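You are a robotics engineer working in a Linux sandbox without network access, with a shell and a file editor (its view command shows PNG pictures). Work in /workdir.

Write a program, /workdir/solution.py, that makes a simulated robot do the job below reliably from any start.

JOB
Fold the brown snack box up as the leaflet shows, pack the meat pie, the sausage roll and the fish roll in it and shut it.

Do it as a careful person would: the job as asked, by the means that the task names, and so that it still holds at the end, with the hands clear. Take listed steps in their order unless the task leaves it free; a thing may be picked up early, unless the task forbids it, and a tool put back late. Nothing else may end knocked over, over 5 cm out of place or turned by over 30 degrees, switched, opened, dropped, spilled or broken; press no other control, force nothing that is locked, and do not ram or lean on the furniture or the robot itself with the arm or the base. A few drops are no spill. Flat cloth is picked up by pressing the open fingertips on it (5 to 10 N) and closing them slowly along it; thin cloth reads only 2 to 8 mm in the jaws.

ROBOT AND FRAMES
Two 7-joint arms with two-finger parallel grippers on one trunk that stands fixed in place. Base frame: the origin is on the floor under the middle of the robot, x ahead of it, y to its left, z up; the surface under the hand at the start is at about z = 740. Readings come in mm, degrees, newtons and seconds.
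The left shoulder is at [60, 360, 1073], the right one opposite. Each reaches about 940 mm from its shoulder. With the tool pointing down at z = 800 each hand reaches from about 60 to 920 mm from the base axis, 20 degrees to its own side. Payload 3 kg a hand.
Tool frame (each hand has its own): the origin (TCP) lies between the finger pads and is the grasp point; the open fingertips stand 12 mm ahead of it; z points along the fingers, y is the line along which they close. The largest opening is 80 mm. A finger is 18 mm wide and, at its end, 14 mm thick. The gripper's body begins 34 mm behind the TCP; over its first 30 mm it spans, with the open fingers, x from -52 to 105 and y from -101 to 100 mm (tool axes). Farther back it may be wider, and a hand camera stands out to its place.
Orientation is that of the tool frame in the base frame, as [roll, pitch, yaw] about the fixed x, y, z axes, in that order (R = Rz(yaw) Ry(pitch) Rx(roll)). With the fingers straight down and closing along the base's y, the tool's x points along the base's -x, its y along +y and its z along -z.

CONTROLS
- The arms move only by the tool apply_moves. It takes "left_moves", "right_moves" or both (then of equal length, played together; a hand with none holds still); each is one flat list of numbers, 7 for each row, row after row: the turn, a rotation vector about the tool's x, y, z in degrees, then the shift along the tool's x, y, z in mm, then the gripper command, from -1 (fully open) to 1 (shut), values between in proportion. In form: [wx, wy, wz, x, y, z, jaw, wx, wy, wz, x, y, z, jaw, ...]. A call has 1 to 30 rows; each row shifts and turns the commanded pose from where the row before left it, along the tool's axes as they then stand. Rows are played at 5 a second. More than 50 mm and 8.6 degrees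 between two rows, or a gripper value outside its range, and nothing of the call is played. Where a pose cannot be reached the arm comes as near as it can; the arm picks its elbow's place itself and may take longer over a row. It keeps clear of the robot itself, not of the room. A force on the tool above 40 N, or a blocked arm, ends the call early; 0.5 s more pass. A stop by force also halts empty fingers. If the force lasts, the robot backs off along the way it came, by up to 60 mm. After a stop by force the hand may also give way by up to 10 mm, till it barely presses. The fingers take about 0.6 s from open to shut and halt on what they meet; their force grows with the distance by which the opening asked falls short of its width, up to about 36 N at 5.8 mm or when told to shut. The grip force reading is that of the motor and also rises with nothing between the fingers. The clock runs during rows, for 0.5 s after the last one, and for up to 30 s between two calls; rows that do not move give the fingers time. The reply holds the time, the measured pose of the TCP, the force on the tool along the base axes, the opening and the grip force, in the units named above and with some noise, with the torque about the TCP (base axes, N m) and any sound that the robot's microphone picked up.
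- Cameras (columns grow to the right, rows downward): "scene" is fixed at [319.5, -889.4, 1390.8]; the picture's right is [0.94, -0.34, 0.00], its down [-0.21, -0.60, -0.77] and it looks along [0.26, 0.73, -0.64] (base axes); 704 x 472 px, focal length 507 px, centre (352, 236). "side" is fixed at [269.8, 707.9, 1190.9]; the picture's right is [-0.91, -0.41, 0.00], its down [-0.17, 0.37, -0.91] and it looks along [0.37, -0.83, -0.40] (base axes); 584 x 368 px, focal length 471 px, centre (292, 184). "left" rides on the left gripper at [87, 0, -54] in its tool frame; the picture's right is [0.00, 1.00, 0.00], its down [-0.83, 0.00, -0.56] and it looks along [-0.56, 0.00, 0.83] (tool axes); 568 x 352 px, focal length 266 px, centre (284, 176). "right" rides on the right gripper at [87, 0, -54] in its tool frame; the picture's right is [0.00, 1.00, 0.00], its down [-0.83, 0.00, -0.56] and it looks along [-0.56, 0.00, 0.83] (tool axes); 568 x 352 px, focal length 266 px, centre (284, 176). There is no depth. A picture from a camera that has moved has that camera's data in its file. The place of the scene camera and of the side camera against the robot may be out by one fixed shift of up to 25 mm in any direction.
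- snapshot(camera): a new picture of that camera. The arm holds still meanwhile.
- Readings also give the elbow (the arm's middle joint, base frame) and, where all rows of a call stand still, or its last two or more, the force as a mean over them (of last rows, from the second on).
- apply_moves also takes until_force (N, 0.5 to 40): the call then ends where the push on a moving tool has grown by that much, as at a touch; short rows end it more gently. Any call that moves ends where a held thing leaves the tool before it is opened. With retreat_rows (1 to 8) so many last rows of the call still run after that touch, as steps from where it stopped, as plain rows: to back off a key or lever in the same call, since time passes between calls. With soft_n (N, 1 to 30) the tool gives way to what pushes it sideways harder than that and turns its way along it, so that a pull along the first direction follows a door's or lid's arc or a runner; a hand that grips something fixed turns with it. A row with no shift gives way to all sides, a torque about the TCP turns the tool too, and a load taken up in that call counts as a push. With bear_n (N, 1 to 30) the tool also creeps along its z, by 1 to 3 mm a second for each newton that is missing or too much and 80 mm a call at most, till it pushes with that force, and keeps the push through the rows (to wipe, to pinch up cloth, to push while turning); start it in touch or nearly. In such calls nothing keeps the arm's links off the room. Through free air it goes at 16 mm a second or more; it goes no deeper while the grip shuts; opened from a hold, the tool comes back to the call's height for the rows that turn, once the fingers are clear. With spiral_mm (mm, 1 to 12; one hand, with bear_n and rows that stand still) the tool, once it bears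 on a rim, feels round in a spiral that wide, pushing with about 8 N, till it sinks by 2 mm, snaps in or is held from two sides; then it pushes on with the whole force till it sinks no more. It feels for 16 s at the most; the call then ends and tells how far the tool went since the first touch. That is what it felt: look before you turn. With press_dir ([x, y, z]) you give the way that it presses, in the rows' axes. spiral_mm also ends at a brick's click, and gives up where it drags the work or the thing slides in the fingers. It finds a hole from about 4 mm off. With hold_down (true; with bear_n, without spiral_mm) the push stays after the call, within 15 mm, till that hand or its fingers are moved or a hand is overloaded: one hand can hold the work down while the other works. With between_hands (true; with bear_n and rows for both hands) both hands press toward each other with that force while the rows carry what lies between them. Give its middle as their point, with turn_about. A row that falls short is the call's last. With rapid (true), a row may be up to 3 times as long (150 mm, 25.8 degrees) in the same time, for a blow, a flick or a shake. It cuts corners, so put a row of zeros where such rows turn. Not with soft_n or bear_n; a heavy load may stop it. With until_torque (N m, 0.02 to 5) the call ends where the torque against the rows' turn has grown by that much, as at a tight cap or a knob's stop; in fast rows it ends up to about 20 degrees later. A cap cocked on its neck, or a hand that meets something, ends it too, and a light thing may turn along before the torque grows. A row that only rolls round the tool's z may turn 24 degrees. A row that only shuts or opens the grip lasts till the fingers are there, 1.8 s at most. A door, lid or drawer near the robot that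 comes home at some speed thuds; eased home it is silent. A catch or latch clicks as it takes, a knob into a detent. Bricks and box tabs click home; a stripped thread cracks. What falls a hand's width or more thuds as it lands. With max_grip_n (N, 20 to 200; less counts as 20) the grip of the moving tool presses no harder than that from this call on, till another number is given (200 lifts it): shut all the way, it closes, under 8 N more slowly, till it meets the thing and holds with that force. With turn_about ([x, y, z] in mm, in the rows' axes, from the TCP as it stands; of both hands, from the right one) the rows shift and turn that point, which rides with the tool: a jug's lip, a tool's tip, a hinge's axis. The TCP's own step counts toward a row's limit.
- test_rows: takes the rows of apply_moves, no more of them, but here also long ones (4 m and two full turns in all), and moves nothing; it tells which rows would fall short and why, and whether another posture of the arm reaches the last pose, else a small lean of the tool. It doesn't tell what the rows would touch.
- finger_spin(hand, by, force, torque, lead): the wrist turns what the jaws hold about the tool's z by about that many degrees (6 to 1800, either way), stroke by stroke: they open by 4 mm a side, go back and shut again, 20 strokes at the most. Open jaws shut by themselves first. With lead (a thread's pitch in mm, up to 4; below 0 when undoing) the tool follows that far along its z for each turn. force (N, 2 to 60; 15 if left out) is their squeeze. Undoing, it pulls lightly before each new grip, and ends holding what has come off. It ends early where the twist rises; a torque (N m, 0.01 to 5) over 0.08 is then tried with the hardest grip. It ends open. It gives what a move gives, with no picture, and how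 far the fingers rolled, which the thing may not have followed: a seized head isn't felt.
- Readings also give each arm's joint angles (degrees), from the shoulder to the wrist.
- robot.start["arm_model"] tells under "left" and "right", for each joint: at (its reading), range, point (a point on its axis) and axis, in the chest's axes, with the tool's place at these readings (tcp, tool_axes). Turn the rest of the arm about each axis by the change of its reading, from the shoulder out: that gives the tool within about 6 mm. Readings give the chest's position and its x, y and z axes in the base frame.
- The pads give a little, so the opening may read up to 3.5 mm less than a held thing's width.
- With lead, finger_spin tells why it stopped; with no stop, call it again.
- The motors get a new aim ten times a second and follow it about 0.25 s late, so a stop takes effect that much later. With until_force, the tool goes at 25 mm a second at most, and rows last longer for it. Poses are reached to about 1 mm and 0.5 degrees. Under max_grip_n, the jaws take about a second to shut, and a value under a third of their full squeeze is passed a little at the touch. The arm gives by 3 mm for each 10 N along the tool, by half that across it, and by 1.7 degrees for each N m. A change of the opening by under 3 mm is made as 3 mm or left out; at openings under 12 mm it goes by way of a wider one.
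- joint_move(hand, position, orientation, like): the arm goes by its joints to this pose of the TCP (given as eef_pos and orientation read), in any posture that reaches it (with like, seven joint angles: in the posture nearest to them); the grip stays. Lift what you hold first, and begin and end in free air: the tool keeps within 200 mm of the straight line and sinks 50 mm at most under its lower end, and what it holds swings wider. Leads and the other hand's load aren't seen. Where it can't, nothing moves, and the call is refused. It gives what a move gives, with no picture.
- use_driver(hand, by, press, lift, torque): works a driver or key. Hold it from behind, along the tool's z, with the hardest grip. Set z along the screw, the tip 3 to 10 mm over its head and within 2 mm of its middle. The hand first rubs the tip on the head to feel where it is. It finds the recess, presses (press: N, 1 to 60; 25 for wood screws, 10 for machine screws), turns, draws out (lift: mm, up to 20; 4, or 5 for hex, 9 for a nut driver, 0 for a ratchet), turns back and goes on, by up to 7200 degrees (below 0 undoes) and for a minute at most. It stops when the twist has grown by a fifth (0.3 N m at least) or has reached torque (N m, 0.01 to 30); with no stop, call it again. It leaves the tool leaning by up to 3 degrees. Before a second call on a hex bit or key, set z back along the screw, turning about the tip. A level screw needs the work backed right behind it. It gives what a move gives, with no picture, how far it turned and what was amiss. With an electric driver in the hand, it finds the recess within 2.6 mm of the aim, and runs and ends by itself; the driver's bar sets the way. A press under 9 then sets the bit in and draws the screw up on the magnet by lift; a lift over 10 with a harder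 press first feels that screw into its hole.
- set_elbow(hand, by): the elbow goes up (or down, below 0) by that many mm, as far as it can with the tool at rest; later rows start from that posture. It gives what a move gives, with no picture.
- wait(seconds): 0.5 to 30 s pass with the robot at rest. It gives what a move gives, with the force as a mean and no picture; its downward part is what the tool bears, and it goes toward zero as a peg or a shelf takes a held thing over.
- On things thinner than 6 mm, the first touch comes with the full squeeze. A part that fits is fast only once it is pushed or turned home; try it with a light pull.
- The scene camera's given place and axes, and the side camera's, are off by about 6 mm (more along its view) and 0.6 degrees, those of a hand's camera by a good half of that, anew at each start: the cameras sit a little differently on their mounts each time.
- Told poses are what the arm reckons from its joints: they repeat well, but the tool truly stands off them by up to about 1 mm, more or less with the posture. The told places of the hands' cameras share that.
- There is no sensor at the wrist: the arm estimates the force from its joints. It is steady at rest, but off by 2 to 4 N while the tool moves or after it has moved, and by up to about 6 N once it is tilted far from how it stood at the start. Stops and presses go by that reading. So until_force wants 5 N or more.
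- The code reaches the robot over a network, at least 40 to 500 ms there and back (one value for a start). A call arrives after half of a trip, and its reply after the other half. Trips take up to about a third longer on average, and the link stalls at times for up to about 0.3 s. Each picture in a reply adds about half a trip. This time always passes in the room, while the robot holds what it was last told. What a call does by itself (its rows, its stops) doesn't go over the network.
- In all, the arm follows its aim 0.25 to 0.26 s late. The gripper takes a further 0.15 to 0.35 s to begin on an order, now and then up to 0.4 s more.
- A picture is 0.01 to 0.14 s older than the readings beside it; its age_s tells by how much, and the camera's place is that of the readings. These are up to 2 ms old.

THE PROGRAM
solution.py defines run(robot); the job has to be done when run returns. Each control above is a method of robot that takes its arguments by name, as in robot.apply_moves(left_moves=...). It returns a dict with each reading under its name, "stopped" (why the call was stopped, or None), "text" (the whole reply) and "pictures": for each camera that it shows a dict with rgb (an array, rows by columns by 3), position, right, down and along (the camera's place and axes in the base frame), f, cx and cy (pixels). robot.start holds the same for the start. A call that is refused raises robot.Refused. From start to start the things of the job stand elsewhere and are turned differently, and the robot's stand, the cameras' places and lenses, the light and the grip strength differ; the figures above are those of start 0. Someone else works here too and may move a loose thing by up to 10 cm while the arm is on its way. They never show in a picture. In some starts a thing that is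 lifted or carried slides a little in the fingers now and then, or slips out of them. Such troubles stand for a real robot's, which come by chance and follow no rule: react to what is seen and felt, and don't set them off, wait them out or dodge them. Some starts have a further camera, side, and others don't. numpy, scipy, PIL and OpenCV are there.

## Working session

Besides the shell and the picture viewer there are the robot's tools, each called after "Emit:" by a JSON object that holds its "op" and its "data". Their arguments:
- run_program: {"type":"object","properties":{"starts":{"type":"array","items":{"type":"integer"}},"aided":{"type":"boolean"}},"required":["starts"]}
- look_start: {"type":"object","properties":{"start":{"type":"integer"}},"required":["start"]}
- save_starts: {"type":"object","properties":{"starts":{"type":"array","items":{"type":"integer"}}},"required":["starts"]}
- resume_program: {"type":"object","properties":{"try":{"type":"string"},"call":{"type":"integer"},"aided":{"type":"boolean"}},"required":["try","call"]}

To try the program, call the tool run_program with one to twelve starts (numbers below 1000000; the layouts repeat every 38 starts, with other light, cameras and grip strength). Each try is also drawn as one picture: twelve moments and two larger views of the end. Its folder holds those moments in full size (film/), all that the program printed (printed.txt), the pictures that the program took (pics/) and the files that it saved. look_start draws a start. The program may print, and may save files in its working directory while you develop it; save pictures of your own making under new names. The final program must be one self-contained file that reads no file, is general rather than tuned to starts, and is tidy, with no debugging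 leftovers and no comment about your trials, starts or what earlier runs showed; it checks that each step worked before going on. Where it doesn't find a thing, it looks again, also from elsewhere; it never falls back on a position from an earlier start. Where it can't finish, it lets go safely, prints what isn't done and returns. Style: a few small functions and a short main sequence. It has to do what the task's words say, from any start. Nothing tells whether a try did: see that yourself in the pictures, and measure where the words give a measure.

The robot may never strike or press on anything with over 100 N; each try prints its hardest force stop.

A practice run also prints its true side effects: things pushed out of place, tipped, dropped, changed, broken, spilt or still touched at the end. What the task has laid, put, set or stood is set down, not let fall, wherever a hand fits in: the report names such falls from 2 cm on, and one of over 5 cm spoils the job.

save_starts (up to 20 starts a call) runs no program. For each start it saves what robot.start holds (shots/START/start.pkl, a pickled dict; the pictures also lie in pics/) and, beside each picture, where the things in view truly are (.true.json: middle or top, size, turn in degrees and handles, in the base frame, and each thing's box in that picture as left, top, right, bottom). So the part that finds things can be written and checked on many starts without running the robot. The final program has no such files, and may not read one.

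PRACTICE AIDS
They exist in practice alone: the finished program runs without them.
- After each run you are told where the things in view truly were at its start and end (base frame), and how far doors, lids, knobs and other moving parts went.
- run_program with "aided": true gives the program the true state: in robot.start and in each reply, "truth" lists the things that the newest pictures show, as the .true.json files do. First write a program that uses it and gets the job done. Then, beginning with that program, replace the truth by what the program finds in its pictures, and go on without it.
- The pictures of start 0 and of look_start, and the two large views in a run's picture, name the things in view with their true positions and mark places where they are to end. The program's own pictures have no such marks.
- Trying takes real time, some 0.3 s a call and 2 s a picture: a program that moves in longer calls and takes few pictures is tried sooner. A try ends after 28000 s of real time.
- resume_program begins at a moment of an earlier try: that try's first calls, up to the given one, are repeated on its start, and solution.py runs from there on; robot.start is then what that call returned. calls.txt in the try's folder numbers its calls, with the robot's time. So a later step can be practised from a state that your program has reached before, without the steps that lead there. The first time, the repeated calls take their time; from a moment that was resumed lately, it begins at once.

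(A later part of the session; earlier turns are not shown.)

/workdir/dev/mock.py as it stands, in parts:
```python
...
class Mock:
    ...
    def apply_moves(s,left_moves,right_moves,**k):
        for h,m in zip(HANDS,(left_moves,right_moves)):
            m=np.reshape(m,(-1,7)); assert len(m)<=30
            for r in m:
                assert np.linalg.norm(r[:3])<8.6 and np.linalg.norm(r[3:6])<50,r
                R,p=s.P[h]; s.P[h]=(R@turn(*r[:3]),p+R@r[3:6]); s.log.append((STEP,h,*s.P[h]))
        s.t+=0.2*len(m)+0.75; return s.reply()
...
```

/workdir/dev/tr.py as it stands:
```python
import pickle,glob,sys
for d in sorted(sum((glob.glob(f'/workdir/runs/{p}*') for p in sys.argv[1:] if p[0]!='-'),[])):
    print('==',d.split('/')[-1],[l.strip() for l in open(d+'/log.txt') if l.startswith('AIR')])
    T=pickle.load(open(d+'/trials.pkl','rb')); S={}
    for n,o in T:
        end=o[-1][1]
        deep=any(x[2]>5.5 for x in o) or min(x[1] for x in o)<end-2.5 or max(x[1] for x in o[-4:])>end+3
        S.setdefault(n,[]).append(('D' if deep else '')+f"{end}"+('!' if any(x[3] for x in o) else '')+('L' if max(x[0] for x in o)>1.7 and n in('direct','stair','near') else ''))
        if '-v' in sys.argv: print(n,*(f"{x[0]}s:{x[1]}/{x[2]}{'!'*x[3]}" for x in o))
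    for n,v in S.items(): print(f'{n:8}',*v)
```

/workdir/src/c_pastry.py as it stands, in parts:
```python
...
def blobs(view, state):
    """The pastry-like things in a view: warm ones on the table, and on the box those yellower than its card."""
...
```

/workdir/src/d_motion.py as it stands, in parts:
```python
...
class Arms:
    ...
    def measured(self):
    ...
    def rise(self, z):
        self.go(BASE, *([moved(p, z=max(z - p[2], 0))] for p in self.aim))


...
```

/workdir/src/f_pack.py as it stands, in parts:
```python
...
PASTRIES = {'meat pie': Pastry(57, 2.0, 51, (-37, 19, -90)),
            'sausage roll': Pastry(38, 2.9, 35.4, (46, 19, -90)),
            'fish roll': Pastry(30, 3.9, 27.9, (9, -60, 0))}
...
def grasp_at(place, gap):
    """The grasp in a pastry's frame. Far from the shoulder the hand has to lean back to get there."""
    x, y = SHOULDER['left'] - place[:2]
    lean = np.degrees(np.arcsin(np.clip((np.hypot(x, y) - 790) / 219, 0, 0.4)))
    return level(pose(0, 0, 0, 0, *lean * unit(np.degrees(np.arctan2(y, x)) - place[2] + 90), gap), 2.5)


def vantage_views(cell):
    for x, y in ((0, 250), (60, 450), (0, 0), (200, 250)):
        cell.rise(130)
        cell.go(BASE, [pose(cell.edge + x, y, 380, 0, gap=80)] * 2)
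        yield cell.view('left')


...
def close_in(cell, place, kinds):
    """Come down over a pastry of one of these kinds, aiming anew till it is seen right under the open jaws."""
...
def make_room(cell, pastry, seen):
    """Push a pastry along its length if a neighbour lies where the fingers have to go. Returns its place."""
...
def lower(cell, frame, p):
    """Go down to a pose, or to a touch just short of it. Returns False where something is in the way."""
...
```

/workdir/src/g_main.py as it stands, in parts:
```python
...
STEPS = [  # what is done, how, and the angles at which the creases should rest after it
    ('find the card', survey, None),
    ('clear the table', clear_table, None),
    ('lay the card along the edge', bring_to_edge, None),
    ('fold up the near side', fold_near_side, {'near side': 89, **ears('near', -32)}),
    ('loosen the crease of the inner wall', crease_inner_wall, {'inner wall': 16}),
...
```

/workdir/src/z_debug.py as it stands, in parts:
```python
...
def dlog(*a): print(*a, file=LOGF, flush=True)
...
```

Emit:
{"op": "run_program", "data": {"starts": [36,0,3,9], "aided": true}}

```text
start 36: the program ran to its end; ended at 494 s after 404 calls; force stops 0; side effects: sn pie broken; picture: runs/107_start36/film.png
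truly, at the start (base frame, mm): brown snack box middle [660.0, -168.0, 741.0], turned 163.0 degrees; meat pie middle [511.0, 125.0, 753.0], turned 138.0 degrees; brown snack box inside top [660.0, -170.0, 743.0], turned 163.0 degrees; sausage roll middle [654.0, 133.0, 753.0], turned 121.0 degrees; fish roll middle [752.0, 389.0, 752.0], turned 4.0 degrees; brown snack box back wall middle [625.0, -286.0, 741.0], turned to -0.0 degrees (shut 90.0, open 0.0); brown snack box right back ear middle [512.0, -252.0, 741.0], turned to 0.0 degrees (shut 90.0, open 0.0); brown snack box right side middle [547.0, -134.0, 741.0], turned to 0.0 degrees (shut 90.0, open 0.0); brown snack box left back ear middle [738.0, -319.0, 741.0], turned to 0.0 degrees (shut 90.0, open 0.0); brown snack box lid middle [591.0, -399.0, 741.0], turned to 0.0 degrees (shut 90.0, open 0.0); brown snack box left side middle [773.0, -202.0, 741.0], turned to 0.0 degrees (shut 90.0, open 0.0); brown snack box right lid wing middle [486.0, -372.0, 741.0], turned to 0.0 degrees (shut 90.0, open 0.0); brown snack box left lid wing middle [693.0, -433.0, 741.0], turned to 0.0 degrees (shut 90.0, open 0.0); brown snack box front wall middle [695.0, -50.0, 741.0], turned to -0.0 degrees (shut 90.0, open 0.0); brown snack box right front ear middle [582.0, -17.0, 741.0], turned to -0.0 degrees (shut 90.0, open 0.0); brown snack box wall top middle [704.0, -21.0, 741.0], turned to -0.0 degrees (shut 90.0, open 0.0)
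truly, at the end (base frame, mm): brown snack box middle [660.0, -168.0, 741.0], turned 163.0 degrees; meat pie middle [509.0, 128.0, 753.0], turned 143.0 degrees; brown snack box inside top [660.0, -170.0, 743.0], turned 163.0 degrees; sausage roll middle [654.0, 133.0, 753.0], turned 121.0 degrees; fish roll middle [752.0, 389.0, 752.0], turned 4.0 degrees; brown snack box right front ear middle [582.0, -17.0, 741.0], turned to -0.0 degrees (shut 90.0, open 0.0); brown snack box lid middle [591.0, -399.0, 741.0], turned to 0.0 degrees (shut 90.0, open 0.0); brown snack box inner wall middle [712.0, 7.0, 741.0], turned to -0.0 degrees (shut 90.0, open 0.0); brown snack box wall top middle [704.0, -21.0, 741.0], turned to -0.0 degrees (shut 90.0, open 0.0); brown snack box lid flap middle [558.0, -508.0, 741.0], turned to 0.0 degrees (shut 90.0, open 0.0); brown snack box right lid wing middle [486.0, -372.0, 741.0], turned to 0.0 degrees (shut 90.0, open 0.0); brown snack box front wall middle [695.0, -50.0, 741.0], turned to -0.0 degrees (shut 90.0, open 0.0); brown snack box left lid wing middle [693.0, -433.0, 741.0], turned to 0.0 degrees (shut 90.0, open 0.0); brown snack box right side middle [547.0, -134.0, 741.0], turned to 0.0 degrees (shut 90.0, open 0.0); brown snack box back wall middle [625.0, -286.0, 741.0], turned to -0.0 degrees (shut 90.0, open 0.0); brown snack box right back ear middle [512.0, -252.0, 741.0], turned to 0.0 degrees (shut 90.0, open 0.0)
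truly, parts that move: brown snack box back wall turns from 90 (shut) to 0 (open) degrees: -0 at the start, -0 to -0 on the way, -0 at the end; brown snack box right back ear turns from 90 (shut) to 0 (open) degrees: 0 at the start, 0 to 0 on the way, 0 at the end; brown snack box right side turns from 90 (shut) to 0 (open) degrees: 0 at the start, 0 to 0 on the way, 0 at the end; brown snack box left back ear turns from 90 (shut) to 0 (open) degrees: 0 at the start, 0 to 0 on the way, 0 at the end; brown snack box lid turns from 90 (shut) to 0 (open) degrees: 0 at the start, 0 to 0 on the way, 0 at the end; brown snack box left side turns from 90 (shut) to 0 (open) degrees: 0 at the start, 0 to 0 on the way, 0 at the end; brown snack box right lid wing turns from 90 (shut) to 0 (open) degrees: 0 at the start, 0 to 0 on the way, 0 at the end; brown snack box left lid wing turns from 90 (shut) to 0 (open) degrees: 0 at the start, 0 to 0 on the way, 0 at the end

start 0: the program ran to its end; ended at 515 s after 404 calls; force stops 0; side effects: sn pie broken; picture: runs/107_start0/film.png
truly, at the start (base frame, mm): brown snack box middle [600.0, -181.0, 741.0], turned 175.0 degrees; meat pie middle [554.0, 151.0, 753.0], turned 83.0 degrees; brown snack box inside top [600.0, -183.0, 743.0], turned 175.0 degrees; sausage roll middle [784.0, 65.0, 753.0], turned 99.0 degrees; fish roll middle [585.0, 277.0, 752.0], turned -7.0 degrees; brown snack box back wall middle [591.0, -304.0, 741.0], turned to -0.0 degrees (shut 90.0, open 0.0); brown snack box right back ear middle [473.0, -294.0, 741.0], turned to 0.0 degrees (shut 90.0, open 0.0); brown snack box lid middle [581.0, -421.0, 741.0], turned to 0.0 degrees (shut 90.0, open 0.0); brown snack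 box right lid wing middle [473.0, -416.0, 741.0], turned to 0.0 degrees (shut 90.0, open 0.0); brown snack box right side middle [483.0, -171.0, 741.0], turned to 0.0 degrees (shut 90.0, open 0.0); brown snack box left back ear middle [708.0, -312.0, 741.0], turned to 0.0 degrees (shut 90.0, open 0.0); brown snack box left lid wing middle [689.0, -433.0, 741.0], turned to 0.0 degrees (shut 90.0, open 0.0); brown snack box left side middle [718.0, -190.0, 741.0], turned to 0.0 degrees (shut 90.0, open 0.0); brown snack box lid flap middle [572.0, -534.0, 741.0], turned to 0.0 degrees (shut 90.0, open 0.0); brown snack box front wall middle [610.0, -58.0, 741.0], turned to -0.0 degrees (shut 90.0, open 0.0); brown snack box right front ear middle [493.0, -49.0, 741.0], turned to -0.0 degrees (shut 90.0, open 0.0)
truly, at the end (base frame, mm): brown snack box middle [600.0, -181.0, 741.0], turned 175.0 degrees; meat pie middle [555.0, 153.0, 753.0], turned 89.0 degrees; brown snack box inside top [600.0, -183.0, 743.0], turned 175.0 degrees; sausage roll middle [784.0, 65.0, 753.0], turned 99.0 degrees; fish roll middle [585.0, 277.0, 752.0], turned -7.0 degrees; brown snack box inner wall middle [615.0, 1.0, 741.0], turned to -0.0 degrees (shut 90.0, open 0.0); brown snack box wall top middle [613.0, -28.0, 741.0], turned to -0.0 degrees (shut 90.0, open 0.0); brown snack box right front ear middle [493.0, -49.0, 741.0], turned to -0.0 degrees (shut 90.0, open 0.0); brown snack box front wall middle [610.0, -58.0, 741.0], turned to -0.0 degrees (shut 90.0, open 0.0); brown snack box lid middle [581.0, -421.0, 741.0], turned to 0.0 degrees (shut 90.0, open 0.0); brown snack box right lid wing middle [473.0, -416.0, 741.0], turned to 0.0 degrees (shut 90.0, open 0.0);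 brown snack box lid flap middle [572.0, -534.0, 741.0], turned to 0.0 degrees (shut 90.0, open 0.0); brown snack box left lid wing middle [689.0, -433.0, 741.0], turned to 0.0 degrees (shut 90.0, open 0.0); brown snack box back wall middle [591.0, -304.0, 741.0], turned to -0.0 degrees (shut 90.0, open 0.0); brown snack box left front ear middle [728.0, -68.0, 741.0], turned to -0.0 degrees (shut 90.0, open 0.0); brown snack box right back ear middle [473.0, -294.0, 741.0], turned to 0.0 degrees (shut 90.0, open 0.0)
truly, parts that move: brown snack box back wall turns from 90 (shut) to 0 (open) degrees: -0 at the start, -0 to -0 on the way, -0 at the end; brown snack box right back ear turns from 90 (shut) to 0 (open) degrees: 0 at the start, 0 to 0 on the way, 0 at the end; brown snack box lid turns from 90 (shut) to 0 (open) degrees: 0 at the start, 0 to 0 on the way, 0 at the end; brown snack box right lid wing turns from 90 (shut) to 0 (open) degrees: 0 at the start, 0 to 0 on the way, 0 at the end; brown snack box right side turns from 90 (shut) to 0 (open) degrees: 0 at the start, 0 to 0 on the way, 0 at the end; brown snack box left back ear turns from 90 (shut) to 0 (open) degrees: 0 at the start, 0 to 0 on the way, 0 at the end; brown snack box left lid wing turns from 90 (shut) to 0 (open) degrees: 0 at the start, 0 to 0 on the way, 0 at the end; brown snack box left side turns from 90 (shut) to 0 (open) degrees: 0 at the start, 0 to 0 on the way, 0 at the end

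start 3: the program ran to its end; ended at 505 s after 405 calls; force stops 0; side effects: sn pie broken; picture: runs/107_start3/film.png
truly, at the start (base frame, mm): brown snack box middle [597.0, -207.0, 741.0], turned 172.0 degrees; meat pie middle [464.0, 80.0, 753.0], turned 116.0 degrees; brown snack box inside top [597.0, -209.0, 743.0], turned 172.0 degrees; sausage roll middle [567.0, 79.0, 753.0], turned 98.0 degrees; fish roll middle [693.0, 67.0, 752.0], turned -8.0 degrees; brown snack box inner wall middle [622.0, -26.0, 741.0], turned to -0.0 degrees (shut 90.0, open 0.0); brown snack box wall top middle [618.0, -56.0, 741.0], turned to -0.0 degrees (shut 90.0, open 0.0); brown snack box right front ear middle [497.0, -70.0, 741.0], turned to -0.0 degrees (shut 90.0, open 0.0); brown snack box back wall middle [580.0, -329.0, 741.0], turned to -0.0 degrees (shut 90.0, open 0.0); brown snack box front wall middle [614.0, -85.0, 741.0], turned to -0.0 degrees (shut 90.0, open 0.0); brown snack box right back ear middle [463.0, -312.0, 741.0], turned to 0.0 degrees (shut 90.0, open 0.0); brown snack box right side middle [480.0, -191.0, 741.0], turned to 0.0 degrees (shut 90.0, open 0.0); brown snack box left back ear middle [697.0, -345.0, 741.0], turned to 0.0 degrees (shut 90.0, open 0.0); brown snack box left side middle [714.0, -223.0, 741.0], turned to 0.0 degrees (shut 90.0, open 0.0); brown snack box lid middle [564.0, -446.0, 741.0], turned to 0.0 degrees (shut 90.0, open 0.0); brown snack box right lid wing middle [457.0, -435.0, 741.0], turned to 0.0 degrees (shut 90.0, open 0.0)
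truly, at the end (base frame, mm): brown snack box middle [597.0, -207.0, 741.0], turned 172.0 degrees; meat pie middle [461.0, 82.0, 753.0], turned 121.0 degrees; brown snack box inside top [597.0, -209.0, 743.0], turned 172.0 degrees; sausage roll middle [567.0, 79.0, 753.0], turned 98.0 degrees; fish roll middle [693.0, 67.0, 752.0], turned -8.0 degrees; brown snack box right front ear middle [497.0, -70.0, 741.0], turned to -0.0 degrees (shut 90.0, open 0.0); brown snack box inner wall middle [622.0, -26.0, 741.0], turned to -0.0 degrees (shut 90.0, open 0.0); brown snack box wall top middle [618.0, -56.0, 741.0], turned to -0.0 degrees (shut 90.0, open 0.0); brown snack box front wall middle [614.0, -85.0, 741.0], turned to -0.0 degrees (shut 90.0, open 0.0); brown snack box lid middle [564.0, -446.0, 741.0], turned to 0.0 degrees (shut 90.0, open 0.0); brown snack box left lid wing middle [671.0, -464.0, 741.0], turned to 0.0 degrees (shut 90.0, open 0.0); brown snack box lid flap middle [549.0, -559.0, 741.0], turned to 0.0 degrees (shut 90.0, open 0.0); brown snack box right lid wing middle [457.0, -435.0, 741.0], turned to 0.0 degrees (shut 90.0, open 0.0); brown snack box back wall middle [580.0, -329.0, 741.0], turned to -0.0 degrees (shut 90.0, open 0.0); brown snack box right side middle [480.0, -191.0, 741.0], turned to 0.0 degrees (shut 90.0, open 0.0); brown snack box left back ear middle [697.0, -345.0, 741.0], turned to 0.0 degrees (shut 90.0, open 0.0)
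truly, parts that move: brown snack box inner wall turns from 90 (shut) to 0 (open) degrees: -0 at the start, -0 to -0 on the way, -0 at the end; brown snack box wall top turns from 90 (shut) to 0 (open) degrees: -0 at the start, -0 to -0 on the way, -0 at the end; brown snack box right front ear turns from 90 (shut) to 0 (open) degrees: -0 at the start, -0 to -0 on the way, -0 at the end; brown snack box back wall turns from 90 (shut) to 0 (open) degrees: -0 at the start, -0 to -0 on the way, -0 at the end; brown snack box front wall turns from 90 (shut) to 0 (open) degrees: -0 at the start, -0 to -0 on the way, -0 at the end; brown snack box right back ear turns from 90 (shut) to 0 (open) degrees: 0 at the start, 0 to 0 on the way, 0 at the end; brown snack box right side turns from 90 (shut) to 0 (open) degrees: 0 at the start, 0 to 0 on the way, 0 at the end; brown snack box left back ear turns from 90 (shut) to 0 (open) degrees: 0 at the start, 0 to 0 on the way, 0 at the end

start 9: the program ran to its end; ended at 486 s after 403 calls; force stops 0; side effects: sn pie broken; picture: runs/107_start9/film.png
truly, at the start (base frame, mm): brown snack box middle [593.0, -34.0, 741.0], turned -176.0 degrees; meat pie middle [476.0, 369.0, 753.0], turned 4.0 degrees; brown snack box inside top [593.0, -36.0, 743.0], turned -176.0 degrees; sausage roll middle [702.0, 378.0, 753.0], turned -8.0 degrees; fish roll middle [612.0, 264.0, 752.0], turned 41.0 degrees; brown snack box left back ear middle [719.0, -149.0, 741.0], turned to 0.0 degrees (shut 90.0, open 0.0); brown snack box back wall middle [601.0, -157.0, 741.0], turned to -0.0 degrees (shut 90.0, open 0.0); brown snack box left side middle [711.0, -26.0, 741.0], turned to 0.0 degrees (shut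 90.0, open 0.0); brown snack box left lid wing middle [717.0, -271.0, 741.0], turned to 0.0 degrees (shut 90.0, open 0.0); brown snack box lid middle [609.0, -275.0, 741.0], turned to 0.0 degrees (shut 90.0, open 0.0); brown snack box right back ear middle [483.0, -165.0, 741.0], turned to 0.0 degrees (shut 90.0, open 0.0); leaflet middle [952.0, -94.0, 873.0], turned -97.0 degrees; brown snack box right side middle [475.0, -42.0, 741.0], turned to 0.0 degrees (shut 90.0, open 0.0); brown snack box left front ear middle [702.0, 96.0, 741.0], turned to -0.0 degrees (shut 90.0, open 0.0); brown snack box front wall middle [584.0, 89.0, 741.0], turned to -0.0 degrees (shut 90.0, open 0.0); brown snack box inner wall middle [580.0, 148.0, 741.0], turned to -0.0 degrees (shut 90.0, open 0.0)
truly, at the end (base frame, mm): brown snack box middle [593.0, -34.0, 741.0], turned -176.0 degrees; meat pie middle [478.0, 369.0, 753.0], turned 9.0 degrees; brown snack box inside top [593.0, -36.0, 743.0], turned -176.0 degrees; sausage roll middle [702.0, 378.0, 753.0], turned -8.0 degrees; fish roll middle [612.0, 264.0, 752.0], turned 41.0 degrees; brown snack box lid middle [609.0, -275.0, 741.0], turned to 0.0 degrees (shut 90.0, open 0.0); brown snack box right lid wing middle [502.0, -286.0, 741.0], turned to 0.0 degrees (shut 90.0, open 0.0); brown snack box inner wall middle [580.0, 148.0, 741.0], turned to -0.0 degrees (shut 90.0, open 0.0); brown snack box lid flap middle [617.0, -388.0, 741.0], turned to 0.0 degrees (shut 90.0, open 0.0); brown snack box back wall middle [601.0, -157.0, 741.0], turned to -0.0 degrees (shut 90.0, open 0.0); brown snack box wall top middle [582.0, 119.0, 741.0], turned to -0.0 degrees (shut 90.0, open 0.0); brown snack box left lid wing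 middle [717.0, -271.0, 741.0], turned to 0.0 degrees (shut 90.0, open 0.0); brown snack box right back ear middle [483.0, -165.0, 741.0], turned to 0.0 degrees (shut 90.0, open 0.0); brown snack box right front ear middle [467.0, 80.0, 741.0], turned to -0.0 degrees (shut 90.0, open 0.0); brown snack box front wall middle [584.0, 89.0, 741.0], turned to -0.0 degrees (shut 90.0, open 0.0); brown snack box left back ear middle [719.0, -149.0, 741.0], turned to 0.0 degrees (shut 90.0, open 0.0)
truly, parts that move: brown snack box left back ear turns from 90 (shut) to 0 (open) degrees: 0 at the start, 0 to 0 on the way, 0 at the end; brown snack box back wall turns from 90 (shut) to 0 (open) degrees: -0 at the start, -0 to -0 on the way, -0 at the end; brown snack box left side turns from 90 (shut) to 0 (open) degrees: 0 at the start, 0 to 0 on the way, 0 at the end; brown snack box left lid wing turns from 90 (shut) to 0 (open) degrees: 0 at the start, 0 to 0 on the way, 0 at the end; brown snack box lid turns from 90 (shut) to 0 (open) degrees: 0 at the start, 0 to 0 on the way, 0 at the end; brown snack box right back ear turns from 90 (shut) to 0 (open) degrees: 0 at the start, 0 to 0 on the way, 0 at the end; brown snack box right side turns from 90 (shut) to 0 (open) degrees: 0 at the start, 0 to 0 on the way, 0 at the end; brown snack box left front ear turns from 90 (shut) to 0 (open) degrees: -0 at the start, -0 to -0 on the way, -0 at the end
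```

```bash
cd /workdir; python dev/tr.py 107; grep -A14 SPIN runs/107_start3/log.txt | cut -c1-250 | head -30
```

```text
== 107_start0 ['AIR 0.0 0.0 0.0 22.8 0.0 0.0 0.0 0.0 shut (1.1, 0.0, 28.1, False) wait 1.1 1.1']
direct   50.2! 51.2 49.8! 49.5 50.8! 49.5!
stair    51.8 52.1 51.8 49.8! 52.1 50.5
ramp.5   51.5 50.2 49.8 51.8 51.8 50.8
back2    50.2 49.5! 50.2 50.2 50.2 49.8
back3    D50.5! 49.5! D50.2! 48.8! 49.5! 50.2
soft     50.2! 50.2 49.5 50.8! 49.5 49.8
guard    50.2! 50.2! 50.8! 51.2 49.8 50.8!
rapid    50.2 50.2! 50.8 49.5 50.8 51.2!
near     49.8 50.2! 51.2! 49.8 51.2 49.5
== 107_start3 ['AIR 0.0 0.0 0.0 0.0 0.0 0.0 0.0 0.0 shut (0.9, 0.0, 21.0, False) wait 1.1 1.0']
direct   51.2 50.8 51.5! 50.2! 51.2 51.5
stair    50.8! 50.2! 52.1! 50.5! 50.2! 50.5!
ramp.5   D51.8 D54.5! D51.8! 51.8 52.1 51.5
back2    50.8 50.8 50.5 50.5 51.8 50.2
back3    50.5 50.5 50.5 50.2 50.5 D51.8
soft     50.8 51.2 50.8! 51.2! 51.2 51.2
guard    51.5 51.5! 51.2 51.5! D51.2! 51.2!
rapid    51.2 51.2 D50.8 50.8 D51.5! 51.5!
near     D51.5 51.2 51.2 51.5 50.8 D51.5
== 107_start36 ['AIR 0.0 0.0 0.0 0.0 0.0 0.0 0.0 0.0 shut (1.0, 0.0, 19.0, False) wait 1.1 1.1']
direct   D51.3! D51.1! D45.5! D51.3! D51.3! D51.3!
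stair    51.8 52.2! 51.3 D52.2! 49.2! D49.7!
ramp.5   51.5 51.1! D52.0! D52.2! 51.5 50.8!
back2    D49.7! D49.5! D49.5! D50.4! 50.1! D44.2!
back3    D50.4! D50.4! D50.1! D50.1! D50.1! D50.4!
soft     51.1! 51.1! D50.6! D51.3! D51.1! D50.4!
guard    D50.8! D50.8! D51.1! D51.1! D51.3! 49.2!
rapid    D51.1! D51.1! D50.8! D51.3! D51.1! 51.3!
near     D51.1! D51.3! D51.1! D51.1! D51.3! 51.3
== 107_start9 ['AIR 0.0 0.0 0.0 0.0 0.0 0.0 0.0 0.0 shut (1.0, 0.0, 22.6, False) wait 1.0 1.1']
direct   51.3 D51.0! D51.0! 51.0 51.3 51.0!
stair    50.4! 52.2! 52.2! 52.2 49.8! 52.2
ramp.5   52.2 51.6 50.4! 50.7 50.1! D51.6
back2    50.7 50.1 50.1 50.1 D51.3 50.1
back3    50.4 51.9 50.4 D51.6 51.6 50.4
soft     51.0 51.3 50.4 50.7 50.4! 50.7!
guard    51.6 49.8! 51.0! 51.3 50.1! 51.0!
rapid    51.0 51.0 51.3 49.5! 51.0! 51.3
near     D51.0L D51.3! 49.8! 51.0! 51.3 49.5!
SPIN clock: 504.9
left_eef_pos: [461.6, 81.2, 757.9]
left_orientation: [178.8, -0.3, 122.0]
left_force: [-0.2, -0.6, -0.3]
left_mean force: [-0.24, -0.68, -0.3]
left_wrist_torque: [0.15, -0.08, -0.03]
left_opening: 59.4
left_finger_force: 0.0
left_joint angles: [25.3, 28.2, 7.2, 136.6, -17.1, 15.8, -9.8]
left_elbow: [255.8, 256.2, 1312.9]
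right_eef_pos: [570.2, -453.1, 972.2]
right_orientation: [-180.0, 0.1, -90.3]
right_force: [0.6, 1.4, 0.4]
right_mean force: [0.55, 1.39, 0.39]
right_wrist_torque: [0.14, 0.01, 0.14]
```

```bash
cd /workdir; grep -A30 SPIN runs/107_start3/log.txt | tail -n +16 | cut -c1-400; python dev/tr.py 107_start36 -v | sort -s -k1,1 | grep "s:" | cut -c1-170; python dev/tr.py 107_start3/ -v | sort -s -k1,1 | grep "s:" | grep "^stair\|^ramp\|^direct" | cut -c1-170
```

```text
right_opening: 79.9
right_finger_force: 0.0
right_joint angles: [-35.1, 2.8, 24.8, 131.2, -1.5, 46.3, -99.0]
right_elbow: [154.1, -382.9, 1384.9]
chest position: [-0.0, 0.0, 1072.9]
chest axes: [[1.0, 0.0, 0.0], [0.0, 1.0, 0.0], [0.0, 0.0, 1.0]]
fingers rolled: -6.0
strokes: 1
back2 1.4s:44.2/10.6! 1.1s:49.9/2.4 1.1s:50.6/0.1 1.1s:49.7/2.3
back2 1.1s:45.5/11.5! 1.1s:50.8/1.0 1.1s:49.5/2.0 1.1s:49.5/2.2
back2 1.1s:43.7/10.6! 1.1s:50.6/2.9 1.1s:43.2/8.1 1.1s:49.5/4.2
back2 1.3s:43.9/9.4! 1.1s:50.6/2.1 1.1s:50.4/1.3 1.1s:50.4/1.5
back2 1.2s:47.6/3.9! 1.1s:51.1/1.4 1.1s:49.9/0.7 1.1s:50.1/1.7
back2 1.1s:43.7/9.9! 1.1s:49.7/0.2 1.1s:50.6/1.2 1.1s:44.2/9.9
back3 1.2s:43.9/10.2! 1.1s:50.1/1.0 1.1s:50.4/1.8 1.1s:50.4/2.0
back3 1.3s:43.9/9.4! 1.1s:50.1/7.5 1.1s:50.6/0.8 1.1s:50.4/1.8
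back3 1.2s:43.7/9.5! 1.1s:50.1/2.3 1.1s:50.1/1.3 1.2s:50.1/1.7
back3 1.2s:43.7/10.3! 1.1s:50.6/1.2 1.1s:50.1/2.0 1.1s:50.1/1.8
back3 1.3s:43.9/9.8! 1.1s:49.5/4.9 1.1s:50.1/1.7 1.1s:50.1/1.8
back3 1.3s:43.7/9.5! 1.1s:50.4/1.4 1.1s:50.4/1.1 1.1s:50.4/1.6
direct 1.2s:45.1/9.4! 1.1s:51.3/1.4 1.1s:51.3/1.4 1.1s:51.3/1.8
direct 1.4s:44.4/9.0! 1.1s:51.5/2.4 1.1s:44.2/7.6 1.1s:51.1/1.7
direct 1.1s:44.6/9.0! 1.1s:51.5/1.3 1.1s:51.1/0.1 1.1s:45.5/9.6
direct 1.4s:44.4/8.7! 1.1s:50.8/6.1 1.1s:47.6/16.1 1.1s:51.3/4.1
direct 1.3s:44.6/9.5! 1.1s:51.3/1.5 1.1s:51.3/1.3 1.1s:51.3/1.2
direct 1.2s:44.4/8.9! 1.1s:50.8/0.2 1.1s:51.1/1.2 1.1s:51.3/0.9
guard 1.4s:44.4/9.5! 1.1s:50.8/2.9 1.1s:43.9/7.4 1.1s:50.8/0.6
guard 1.2s:44.6/9.4! 1.1s:51.1/1.1 1.1s:50.8/1.3 1.1s:50.8/1.1
guard 1.2s:44.4/8.9! 1.1s:51.3/7.2 1.1s:50.8/1.6 1.1s:51.1/1.3
guard 1.2s:44.6/8.9! 1.1s:51.3/7.6 1.1s:50.6/0.1 1.1s:51.1/1.3
guard 1.1s:44.4/9.0! 1.1s:51.3/1.3 1.1s:51.3/0.8 1.1s:51.3/0.9
guard 1.1s:49.5/2.9! 1.1s:49.2/1.9 1.1s:49.2/2.2 1.1s:49.2/2.5
near 1.2s:44.6/9.1! 1.1s:51.1/1.3 1.1s:51.1/1.5 1.1s:51.1/1.2
near 1.2s:44.9/9.8! 1.1s:51.3/1.5 1.1s:51.3/1.2 1.1s:51.3/1.2
near 1.4s:44.2/8.3! 1.1s:51.1/1.3 1.1s:51.1/1.5 1.1s:51.1/1.5
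near 1.4s:44.4/8.7! 1.1s:51.3/1.1 1.1s:51.1/1.0 1.1s:51.1/1.2
near 1.3s:44.4/8.9! 1.1s:51.5/7.5 1.1s:51.1/0.2 1.1s:51.3/2.0
near 1.0s:51.3/0.2 1.1s:51.3/0.2 1.1s:51.3/0.2 1.1s:51.3/0.4
ramp.5 3.2s:51.5/1.0 1.0s:51.5/1.3 1.1s:51.5/1.7 1.1s:51.5/1.2
ramp.5 3.1s:51.1/1.3! 1.1s:51.1/1.5 1.1s:51.1/1.2 1.1s:51.1/1.6
ramp.5 3.2s:44.4/7.6! 1.1s:52.0/1.2 1.1s:52.0/0.8 1.1s:52.0/0.9
ramp.5 2.8s:50.4/16.5! 1.1s:52.2/1.1 1.1s:52.2/0.8 1.0s:52.2/0.6
ramp.5 3.2s:51.3/1.2 1.1s:51.5/1.1 1.1s:51.5/1.1 1.1s:51.5/1.1
ramp.5 9.2s:50.8/1.1! 1.1s:50.8/1.1 1.1s:50.8/1.3 1.0s:50.8/1.4
rapid 1.3s:44.6/9.8! 1.1s:51.1/1.4 1.1s:51.1/0.9 1.1s:51.1/1.5
rapid 1.2s:44.6/9.4! 1.1s:50.6/0.8 1.1s:51.1/1.3 1.1s:51.1/0.6
rapid 1.2s:44.6/8.8! 1.1s:51.5/3.1 1.1s:51.1/0.1 1.1s:50.8/1.5
rapid 1.4s:44.6/9.2! 1.1s:51.3/0.9 1.1s:51.3/1.1 1.1s:51.3/1.4
rapid 1.2s:44.4/9.6! 1.1s:51.3/1.0 1.1s:51.1/1.1 1.0s:51.1/0.9
rapid 1.6s:51.3/0.2! 1.1s:51.3/0.2 1.1s:51.3/0.7 1.1s:51.3/0.6
soft 1.6s:50.6/0.2! 1.1s:51.1/0.9 1.0s:51.1/1.1 1.1s:51.1/1.0
soft 1.5s:51.3/0.0! 1.1s:51.1/1.7 1.1s:51.1/1.6 1.0s:51.1/0.6
soft 1.3s:51.3/0.0! 1.1s:48.3/16.8 1.3s:51.3/2.0 1.1s:50.6/0.1
soft 1.4s:43.9/7.0! 1.1s:51.3/2.4 1.1s:51.8/0.8 1.1s:51.3/1.3
soft 1.4s:50.8/0.3! 1.1s:45.5/10.5 1.1s:51.3/1.4 1.1s:51.1/1.3
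soft 1.5s:43.9/7.3! 1.1s:50.4/1.5 1.1s:50.4/1.3 1.1s:50.4/1.8
stair 1.3s:55.4/0.8 1.0s:52.0/1.8 1.1s:51.8/1.3 1.1s:51.8/1.4 1.1s:51.8/1.5
stair 1.3s:55.2/0.1 1.2s:52.2/0.6! 1.1s:52.2/0.4 1.1s:52.2/0.7 1.1s:52.2/0.9
stair 1.3s:55.0/0.1 1.0s:51.3/1.7 1.0s:51.3/1.9 1.1s:51.3/1.0 1.1s:51.3/1.0
stair 1.3s:54.7/0.5 1.0s:45.3/7.7! 1.2s:52.7/5.1 1.0s:52.2/0.4 1.1s:52.2/0.9
stair 1.3s:55.4/0.2 1.3s:52.7/0.8! 1.0s:49.5/1.6! 1.1s:49.2/1.9 1.1s:49.2/2.3 1.0s:49.2/2.0
stair 1.3s:55.2/0.2 1.2s:52.4/0.8! 1.2s:43.7/8.8! 1.1s:49.5/1.0 1.1s:49.7/2.0 1.1s:49.7/1.7Traceback (most recent call last):
  File "/workdir/dev/tr.py", line 3, in <module>
    print('==',d.split('/')[-1],[l.strip() for l in open(d+'/log.txt') if l.startswith('AIR')])
                                                    ~~~~^^^^^^^^^^^^^^
NotADirectoryError: [Errno 20] Not a directory: '/workdir/runs/107_start3/calls.txt/log.txt'
```

```bash
cd /workdir; cat > dev/x9.py <<'EOF'
PLAN = {'sausage roll': [32]*8, 'fish roll': [24]*8, 'meat pie': [46]*8}
def exp(cell):
    R = cell.robot
    def fmt(r, t0): return f"{r['clock']-t0:.1f}s:{r['left_opening']}/{r['left_finger_force']}"+'!'*bool(r.get('stopped'))
    def go(q):
        t0 = cell.reading['clock']; r = cell.reading = R.apply_moves(left_moves=[0, 0, 0, 0, 0, 0, 1-q/40]); return fmt(r, t0)
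    def wait():
        t0 = cell.reading['clock']; r = cell.reading = R.wait(seconds=0.5); return fmt(r, t0)[5:]
    for kind, orders in PLAN.items():
        for view in vantage_views(cell):
            seen = blobs(view, cell.box)
            if len(seen) >= 3: break
        for pastry in sorted(seen, key=partial(unlikeness, kind=kind)):
            found, place = close_in(cell, make_room(cell, pastry, seen), [kind])
            if found: break
        w = PASTRIES[kind].width
        lower(cell, place, grasp_at(place, w+18))
        for q in orders:
            dlog('T', kind[:4], q, go(q), wait(), wait()); go(w+18); wait()
        cell.aim = cell.measured(); cell.aim[0, 6] = w+18; cell.rise(130)
    raise SystemExit
STEPS[1] = ('clear the table', exp, None)
EOF
python mk.py extra=dev/x9.py
```

```text
1249 lines
```

Emit:
{"op": "run_program", "data": {"starts": [36,23,8], "aided": true}}

```text
start 36: the program ran to its end; ended at 221 s after 179 calls; force stops 0; side effects: sn pie broken; sn sausage broken; sn fish broken; picture: runs/108_start36/film.png
truly, at the start (base frame, mm): brown snack box middle [660.0, -168.0, 741.0], turned 163.0 degrees; meat pie middle [511.0, 125.0, 753.0], turned 138.0 degrees; brown snack box inside top [660.0, -170.0, 743.0], turned 163.0 degrees; sausage roll middle [654.0, 133.0, 753.0], turned 121.0 degrees; fish roll middle [752.0, 389.0, 752.0], turned 4.0 degrees; brown snack box back wall middle [625.0, -286.0, 741.0], turned to -0.0 degrees (shut 90.0, open 0.0); brown snack box right back ear middle [512.0, -252.0, 741.0], turned to 0.0 degrees (shut 90.0, open 0.0); brown snack box right side middle [547.0, -134.0, 741.0], turned to 0.0 degrees (shut 90.0, open 0.0); brown snack box left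 back ear middle [738.0, -319.0, 741.0], turned to 0.0 degrees (shut 90.0, open 0.0); brown snack box lid middle [591.0, -399.0, 741.0], turned to 0.0 degrees (shut 90.0, open 0.0); brown snack box left side middle [773.0, -202.0, 741.0], turned to 0.0 degrees (shut 90.0, open 0.0); brown snack box right lid wing middle [486.0, -372.0, 741.0], turned to 0.0 degrees (shut 90.0, open 0.0); brown snack box left lid wing middle [693.0, -433.0, 741.0], turned to 0.0 degrees (shut 90.0, open 0.0); brown snack box front wall middle [695.0, -50.0, 741.0], turned to -0.0 degrees (shut 90.0, open 0.0); brown snack box right front ear middle [582.0, -17.0, 741.0], turned to -0.0 degrees (shut 90.0, open 0.0); brown snack box wall top middle [704.0, -21.0, 741.0], turned to -0.0 degrees (shut 90.0, open 0.0)
truly, at the end (base frame, mm): brown snack box middle [660.0, -168.0, 741.0], turned 163.0 degrees; meat pie middle [511.0, 126.0, 753.0], turned 138.0 degrees; brown snack box inside top [660.0, -170.0, 743.0], turned 163.0 degrees; sausage roll middle [654.0, 134.0, 753.0], turned 121.0 degrees; fish roll middle [826.0, 419.0, 752.0], turned 4.0 degrees; brown snack box right front ear middle [582.0, -17.0, 741.0], turned to -0.0 degrees (shut 90.0, open 0.0); brown snack box lid middle [591.0, -399.0, 741.0], turned to 0.0 degrees (shut 90.0, open 0.0); brown snack box lid flap middle [558.0, -508.0, 741.0], turned to 0.0 degrees (shut 90.0, open 0.0); brown snack box right lid wing middle [486.0, -372.0, 741.0], turned to 0.0 degrees (shut 90.0, open 0.0); brown snack box left lid wing middle [693.0, -433.0, 741.0], turned to 0.0 degrees (shut 90.0, open 0.0); brown snack box back wall middle [625.0, -286.0, 741.0], turned to -0.0 degrees (shut 90.0, open 0.0); brown snack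 box inner wall middle [712.0, 7.0, 741.0], turned to -0.0 degrees (shut 90.0, open 0.0); brown snack box wall top middle [704.0, -21.0, 741.0], turned to -0.0 degrees (shut 90.0, open 0.0); brown snack box right back ear middle [512.0, -252.0, 741.0], turned to 0.0 degrees (shut 90.0, open 0.0); brown snack box front wall middle [695.0, -50.0, 741.0], turned to -0.0 degrees (shut 90.0, open 0.0); brown snack box right side middle [547.0, -134.0, 741.0], turned to 0.0 degrees (shut 90.0, open 0.0)
truly, parts that move: brown snack box back wall turns from 90 (shut) to 0 (open) degrees: -0 at the start, -0 to -0 on the way, -0 at the end; brown snack box right back ear turns from 90 (shut) to 0 (open) degrees: 0 at the start, 0 to 0 on the way, 0 at the end; brown snack box right side turns from 90 (shut) to 0 (open) degrees: 0 at the start, 0 to 0 on the way, 0 at the end; brown snack box left back ear turns from 90 (shut) to 0 (open) degrees: 0 at the start, 0 to 0 on the way, 0 at the end; brown snack box lid turns from 90 (shut) to 0 (open) degrees: 0 at the start, 0 to 0 on the way, 0 at the end; brown snack box left side turns from 90 (shut) to 0 (open) degrees: 0 at the start, 0 to 0 on the way, 0 at the end; brown snack box right lid wing turns from 90 (shut) to 0 (open) degrees: 0 at the start, 0 to 0 on the way, 0 at the end; brown snack box left lid wing turns from 90 (shut) to 0 (open) degrees: 0 at the start, 0 to 0 on the way, 0 at the end

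start 23: the program ran to its end; ended at 217 s after 173 calls; force stops 0; side effects: sn pie broken; sn sausage broken; sn fish broken; picture: runs/108_start23/film.png
truly, at the start (base frame, mm): brown snack box middle [655.0, -108.0, 741.0], turned 151.0 degrees; meat pie middle [614.0, 199.0, 753.0], turned -153.0 degrees; brown snack box inside top [654.0, -110.0, 743.0], turned 151.0 degrees; sausage roll middle [795.0, 225.0, 753.0], turned 126.0 degrees; fish roll middle [564.0, 325.0, 752.0], turned -168.0 degrees; brown snack box right back ear middle [493.0, -158.0, 741.0], turned to 0.0 degrees (shut 90.0, open 0.0); brown snack box back wall middle [596.0, -216.0, 741.0], turned to -0.0 degrees (shut 90.0, open 0.0); brown snack box right lid wing middle [442.0, -270.0, 741.0], turned to 0.0 degrees (shut 90.0, open 0.0); brown snack box lid middle [538.0, -319.0, 741.0], turned to 0.0 degrees (shut 90.0, open 0.0); brown snack box right side middle [552.0, -51.0, 741.0], turned to 0.0 degrees (shut 90.0, open 0.0); brown snack box left back ear middle [699.0, -272.0, 741.0], turned to 0.0 degrees (shut 90.0, open 0.0); brown snack box left lid wing middle [631.0, -374.0, 741.0], turned to 0.0 degrees (shut 90.0, open 0.0); brown snack box lid flap middle [484.0, -418.0, 741.0], turned to 0.0 degrees (shut 90.0, open 0.0); brown snack box left side middle [759.0, -165.0, 741.0], turned to 0.0 degrees (shut 90.0, open 0.0); brown snack box right front ear middle [611.0, 56.0, 741.0], turned to -0.0 degrees (shut 90.0, open 0.0); brown snack box front wall middle [715.0, 0.0, 741.0], turned to -0.0 degrees (shut 90.0, open 0.0)
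truly, at the end (base frame, mm): brown snack box middle [655.0, -108.0, 741.0], turned 151.0 degrees; meat pie middle [614.0, 199.0, 753.0], turned -153.0 degrees; brown snack box inside top [654.0, -110.0, 743.0], turned 151.0 degrees; sausage roll middle [795.0, 226.0, 753.0], turned 126.0 degrees; fish roll middle [564.0, 326.0, 752.0], turned -168.0 degrees; brown snack box right front ear middle [611.0, 56.0, 741.0], turned to -0.0 degrees (shut 90.0, open 0.0); brown snack box lid middle [538.0, -319.0, 741.0], turned to 0.0 degrees (shut 90.0, open 0.0); brown snack box left lid wing middle [631.0, -374.0, 741.0], turned to 0.0 degrees (shut 90.0, open 0.0); brown snack box inner wall middle [743.0, 52.0, 741.0], turned to -0.0 degrees (shut 90.0, open 0.0); brown snack box wall top middle [729.0, 26.0, 741.0], turned to -0.0 degrees (shut 90.0, open 0.0); brown snack box lid flap middle [484.0, -418.0, 741.0], turned to 0.0 degrees (shut 90.0, open 0.0); brown snack box front wall middle [715.0, 0.0, 741.0], turned to -0.0 degrees (shut 90.0, open 0.0); brown snack box back wall middle [596.0, -216.0, 741.0], turned to -0.0 degrees (shut 90.0, open 0.0); brown snack box left back ear middle [699.0, -272.0, 741.0], turned to 0.0 degrees (shut 90.0, open 0.0); brown snack box right lid wing middle [442.0, -270.0, 741.0], turned to 0.0 degrees (shut 90.0, open 0.0); brown snack box right side middle [552.0, -51.0, 741.0], turned to 0.0 degrees (shut 90.0, open 0.0)
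truly, parts that move: brown snack box right back ear turns from 90 (shut) to 0 (open) degrees: 0 at the start, 0 to 0 on the way, 0 at the end; brown snack box back wall turns from 90 (shut) to 0 (open) degrees: -0 at the start, -0 to -0 on the way, -0 at the end; brown snack box right lid wing turns from 90 (shut) to 0 (open) degrees: 0 at the start, 0 to 0 on the way, 0 at the end; brown snack box lid turns from 90 (shut) to 0 (open) degrees: 0 at the start, 0 to 0 on the way, 0 at the end; brown snack box right side turns from 90 (shut) to 0 (open) degrees: 0 at the start, 0 to 0 on the way, 0 at the end; brown snack box left back ear turns from 90 (shut) to 0 (open) degrees: 0 at the start, 0 to 0 on the way, 0 at the end; brown snack box left lid wing turns from 90 (shut) to 0 (open) degrees: 0 at the start, 0 to 0 on the way, 0 at the end; brown snack box lid flap turns from 90 (shut) to 0 (open) degrees: 0 at the start, 0 to 0 on the way, 0 at the end

start 8: the program ran to its end; ended at 216 s after 172 calls; force stops 0; side effects: none; picture: runs/108_start8/film.png
truly, at the start (base frame, mm): brown snack box middle [568.0, -195.0, 741.0], turned -152.0 degrees; meat pie middle [491.0, 98.0, 753.0], turned 4.0 degrees; brown snack box inside top [569.0, -197.0, 743.0], turned -152.0 degrees; sausage roll middle [575.0, 204.0, 753.0], turned 20.0 degrees; fish roll middle [705.0, 138.0, 752.0], turned -25.0 degrees; brown snack box back wall middle [627.0, -304.0, 741.0], turned to -0.0 degrees (shut 90.0, open 0.0); brown snack box right back ear middle [523.0, -359.0, 741.0], turned to 0.0 degrees (shut 90.0, open 0.0); brown snack box lid middle [683.0, -408.0, 741.0], turned to 0.0 degrees (shut 90.0, open 0.0); brown snack box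 right side middle [464.0, -252.0, 741.0], turned to 0.0 degrees (shut 90.0, open 0.0); brown snack box right lid wing middle [590.0, -462.0, 741.0], turned to 0.0 degrees (shut 90.0, open 0.0); brown snack box left back ear middle [730.0, -247.0, 741.0], turned to 0.0 degrees (shut 90.0, open 0.0); brown snack box left side middle [672.0, -139.0, 741.0], turned to 0.0 degrees (shut 90.0, open 0.0); brown snack box left lid wing middle [779.0, -359.0, 741.0], turned to 0.0 degrees (shut 90.0, open 0.0); brown snack box front wall middle [509.0, -87.0, 741.0], turned to -0.0 degrees (shut 90.0, open 0.0); brown snack box lid flap middle [737.0, -507.0, 741.0], turned to 0.0 degrees (shut 90.0, open 0.0); brown snack box inner wall middle [481.0, -35.0, 741.0], turned to -0.0 degrees (shut 90.0, open 0.0)
truly, at the end (base frame, mm): brown snack box middle [568.0, -195.0, 741.0], turned -152.0 degrees; meat pie middle [492.0, 99.0, 753.0], turned 3.0 degrees; brown snack box inside top [569.0, -197.0, 743.0], turned -152.0 degrees; sausage roll middle [574.0, 205.0, 753.0], turned 20.0 degrees; fish roll middle [706.0, 141.0, 752.0], turned -25.0 degrees; brown snack box inner wall middle [481.0, -35.0, 741.0], turned to -0.0 degrees (shut 90.0, open 0.0); brown snack box wall top middle [495.0, -61.0, 741.0], turned to -0.0 degrees (shut 90.0, open 0.0); brown snack box left front ear middle [613.0, -31.0, 741.0], turned to -0.0 degrees (shut 90.0, open 0.0); brown snack box right lid wing middle [590.0, -462.0, 741.0], turned to 0.0 degrees (shut 90.0, open 0.0); brown snack box front wall middle [509.0, -87.0, 741.0], turned to -0.0 degrees (shut 90.0, open 0.0); brown snack box right back ear middle [523.0, -359.0, 741.0], turned to 0.0 degrees (shut 90.0, open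 0.0); brown snack box lid middle [683.0, -408.0, 741.0], turned to 0.0 degrees (shut 90.0, open 0.0); brown snack box back wall middle [627.0, -304.0, 741.0], turned to -0.0 degrees (shut 90.0, open 0.0); brown snack box lid flap middle [737.0, -507.0, 741.0], turned to 0.0 degrees (shut 90.0, open 0.0); brown snack box right front ear middle [406.0, -144.0, 741.0], turned to -0.0 degrees (shut 90.0, open 0.0); brown snack box right side middle [464.0, -252.0, 741.0], turned to 0.0 degrees (shut 90.0, open 0.0)
truly, parts that move: brown snack box back wall turns from 90 (shut) to 0 (open) degrees: -0 at the start, -0 to -0 on the way, -0 at the end; brown snack box right back ear turns from 90 (shut) to 0 (open) degrees: 0 at the start, 0 to 0 on the way, 0 at the end; brown snack box lid turns from 90 (shut) to 0 (open) degrees: 0 at the start, 0 to 0 on the way, 0 at the end; brown snack box right side turns from 90 (shut) to 0 (open) degrees: 0 at the start, 0 to 0 on the way, 0 at the end; brown snack box right lid wing turns from 90 (shut) to 0 (open) degrees: 0 at the start, 0 to 0 on the way, 0 at the end; brown snack box left back ear turns from 90 (shut) to 0 (open) degrees: 0 at the start, 0 to 0 on the way, 0 at the end; brown snack box left side turns from 90 (shut) to 0 (open) degrees: 0 at the start, 0 to 0 on the way, 0 at the end; brown snack box left lid wing turns from 90 (shut) to 0 (open) degrees: 0 at the start, 0 to 0 on the way, 0 at the end
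```

```bash
cd /workdir; for d in runs/108_*; do echo "== $d"; grep "^T" $d/log.txt | awk '{k=$2" "$3; if(k!=p) printf "\n%s:",k; p=k; printf " %s %s %s |",$4,$5,$6}'; echo; done
```

```text
== runs/108_start23

saus 32: 1.3s:26.8/12.9! 32.2/1.1 32.2/0.3 | 1.4s:30.4/1.1 30.4/1.6 30.4/1.2 | 1.4s:30.4/1.5 30.4/2.0 30.4/1.8 | 1.2s:30.7/2.2 30.4/1.3 30.4/1.6 | 1.3s:30.4/1.8 30.4/2.1 30.4/1.1 | 1.4s:30.4/1.9 30.4/1.6 30.4/2.0 | 1.2s:30.7/1.8 30.7/2.0 30.4/1.1 | 1.2s:30.4/2.5 30.4/2.2 30.4/1.8 |
fish 24: 1.6s:19.2/15.0! 24.4/0.6 23.9/0.6 | 1.2s:24.2/1.2 24.2/0.7 24.2/0.9 | 1.4s:22.4/2.5 25.2/0.1 25.2/0.1 | 1.9s:23.9/0.6 23.9/1.4 23.9/0.4 | 1.2s:24.2/0.6 24.2/0.7 24.2/0.8 | 1.9s:23.9/0.0 24.2/1.2 24.2/1.0 | 1.9s:23.9/0.4 23.9/0.6 23.9/0.8 | 1.2s:24.2/1.5 24.2/0.5 24.2/0.7 |
meat 46: 1.7s:41.1/13.1! 46.3/2.1 46.3/1.8 | 1.3s:45.0/2.9! 45.0/2.3 45.0/2.5 | 1.4s:40.3/10.9! 46.3/1.6 46.3/1.6 | 1.3s:44.2/3.6! 46.5/6.2 46.5/1.4 | 1.2s:44.2/3.8! 47.3/1.1 45.5/1.0 | 1.2s:46.3/2.0 46.0/1.9 46.0/2.1 | 1.3s:44.7/3.0! 44.7/2.1 44.7/1.8 | 1.2s:46.3/1.6 46.3/1.6 46.3/0.7 |
== runs/108_start36

saus 32: 1.3s:26.7/11.5! 32.2/0.9 32.4/0.9 | 1.2s:30.6/1.9 30.6/1.7 30.6/2.0 | 1.2s:32.0/1.0 32.0/0.8 32.0/0.7 | 1.0s:26.7/11.0 32.4/0.1 30.6/3.2 | 1.2s:32.0/1.3 32.0/0.6 32.0/1.2 | 1.2s:32.2/0.9 32.2/0.9 32.2/0.8 | 1.2s:32.4/1.6 32.4/0.9 32.4/0.7 | 1.4s:30.1/1.8 33.1/0.0 33.1/0.1 |
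fish 24: 1.6s:19.3/14.0! 24.4/0.4 23.7/21.9 | 1.2s:23.9/1.0 23.9/1.0 24.2/1.2 | 1.7s:24.6/0.1 24.6/0.5 19.1/12.7 | 1.2s:24.2/1.2 24.2/0.3 24.2/0.3 | 1.2s:24.6/0.5 34.0/0.0 24.2/0.5 | 2.1s:23.7/1.0 23.9/0.7 23.9/0.9 | 1.2s:24.2/0.6 24.2/0.4 24.2/1.0 | 5.6s:24.6/0.6 24.6/1.7 24.6/1.2 |
meat 46: 1.5s:45.3/8.2! 45.3/8.0 45.3/8.8 | 1.4s:41.6/14.4! 46.2/7.7 46.0/0.8 | 1.3s:40.7/11.5! 46.5/2.5 46.5/2.0 | 1.3s:40.7/11.7! 46.2/1.8 46.2/2.4 | 1.4s:40.7/11.5! 46.2/2.3 46.2/2.3 | 1.2s:44.2/3.9! 46.7/7.2 47.4/0.8 | 1.3s:40.5/12.3! 46.5/1.9 46.5/2.3 | 1.3s:40.5/11.0! 45.3/3.5 46.5/1.1 |
== runs/108_start8

saus 32: 1.2s:33.3/3.3 33.3/2.8 33.3/2.8 | 1.8s:33.0/3.1 33.0/2.6 33.0/3.3 | 1.3s:33.3/2.6 33.3/2.7 33.3/2.6 | 1.9s:32.7/3.7 33.0/2.9 33.3/2.4 | 1.8s:33.0/3.2 33.0/3.6 33.0/3.3 | 1.2s:33.7/3.2 33.3/3.1 33.3/2.7 | 1.2s:33.0/3.2 32.7/3.3 32.7/3.9 | 1.2s:33.3/3.4 33.3/2.7 33.3/2.9 |
fish 24: 1.7s:25.4/4.4 25.4/4.8 25.4/4.6 | 2.0s:25.4/4.5 25.4/4.5 25.4/3.8 | 2.0s:25.4/4.1 25.4/3.6 25.4/4.8 | 1.9s:25.4/4.0 25.4/4.2 25.4/4.1 | 1.9s:25.4/4.2 25.4/4.2 25.4/4.4 | 1.2s:25.7/4.3 25.4/4.4 25.4/3.3 | 1.2s:24.8/7.4 25.1/2.3 25.7/3.2 | 1.2s:25.1/2.9 25.1/2.6 25.1/3.3 |
meat 46: 1.3s:48.5/5.2 47.2/5.6 47.2/5.8 | 1.9s:47.5/4.0 47.5/4.8 47.5/5.0 | 1.2s:47.9/4.7 47.9/4.2 47.9/4.3 | 1.9s:47.9/4.5 47.9/4.8 47.9/4.9 | 1.2s:48.5/5.0 47.9/4.5 47.9/4.5 | 1.2s:48.2/4.6 47.9/4.3 47.9/4.0 | 1.2s:48.5/4.9 47.9/4.8 47.9/4.7 | 1.2s:48.2/4.7 47.9/4.5 47.9/4.2 |
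```

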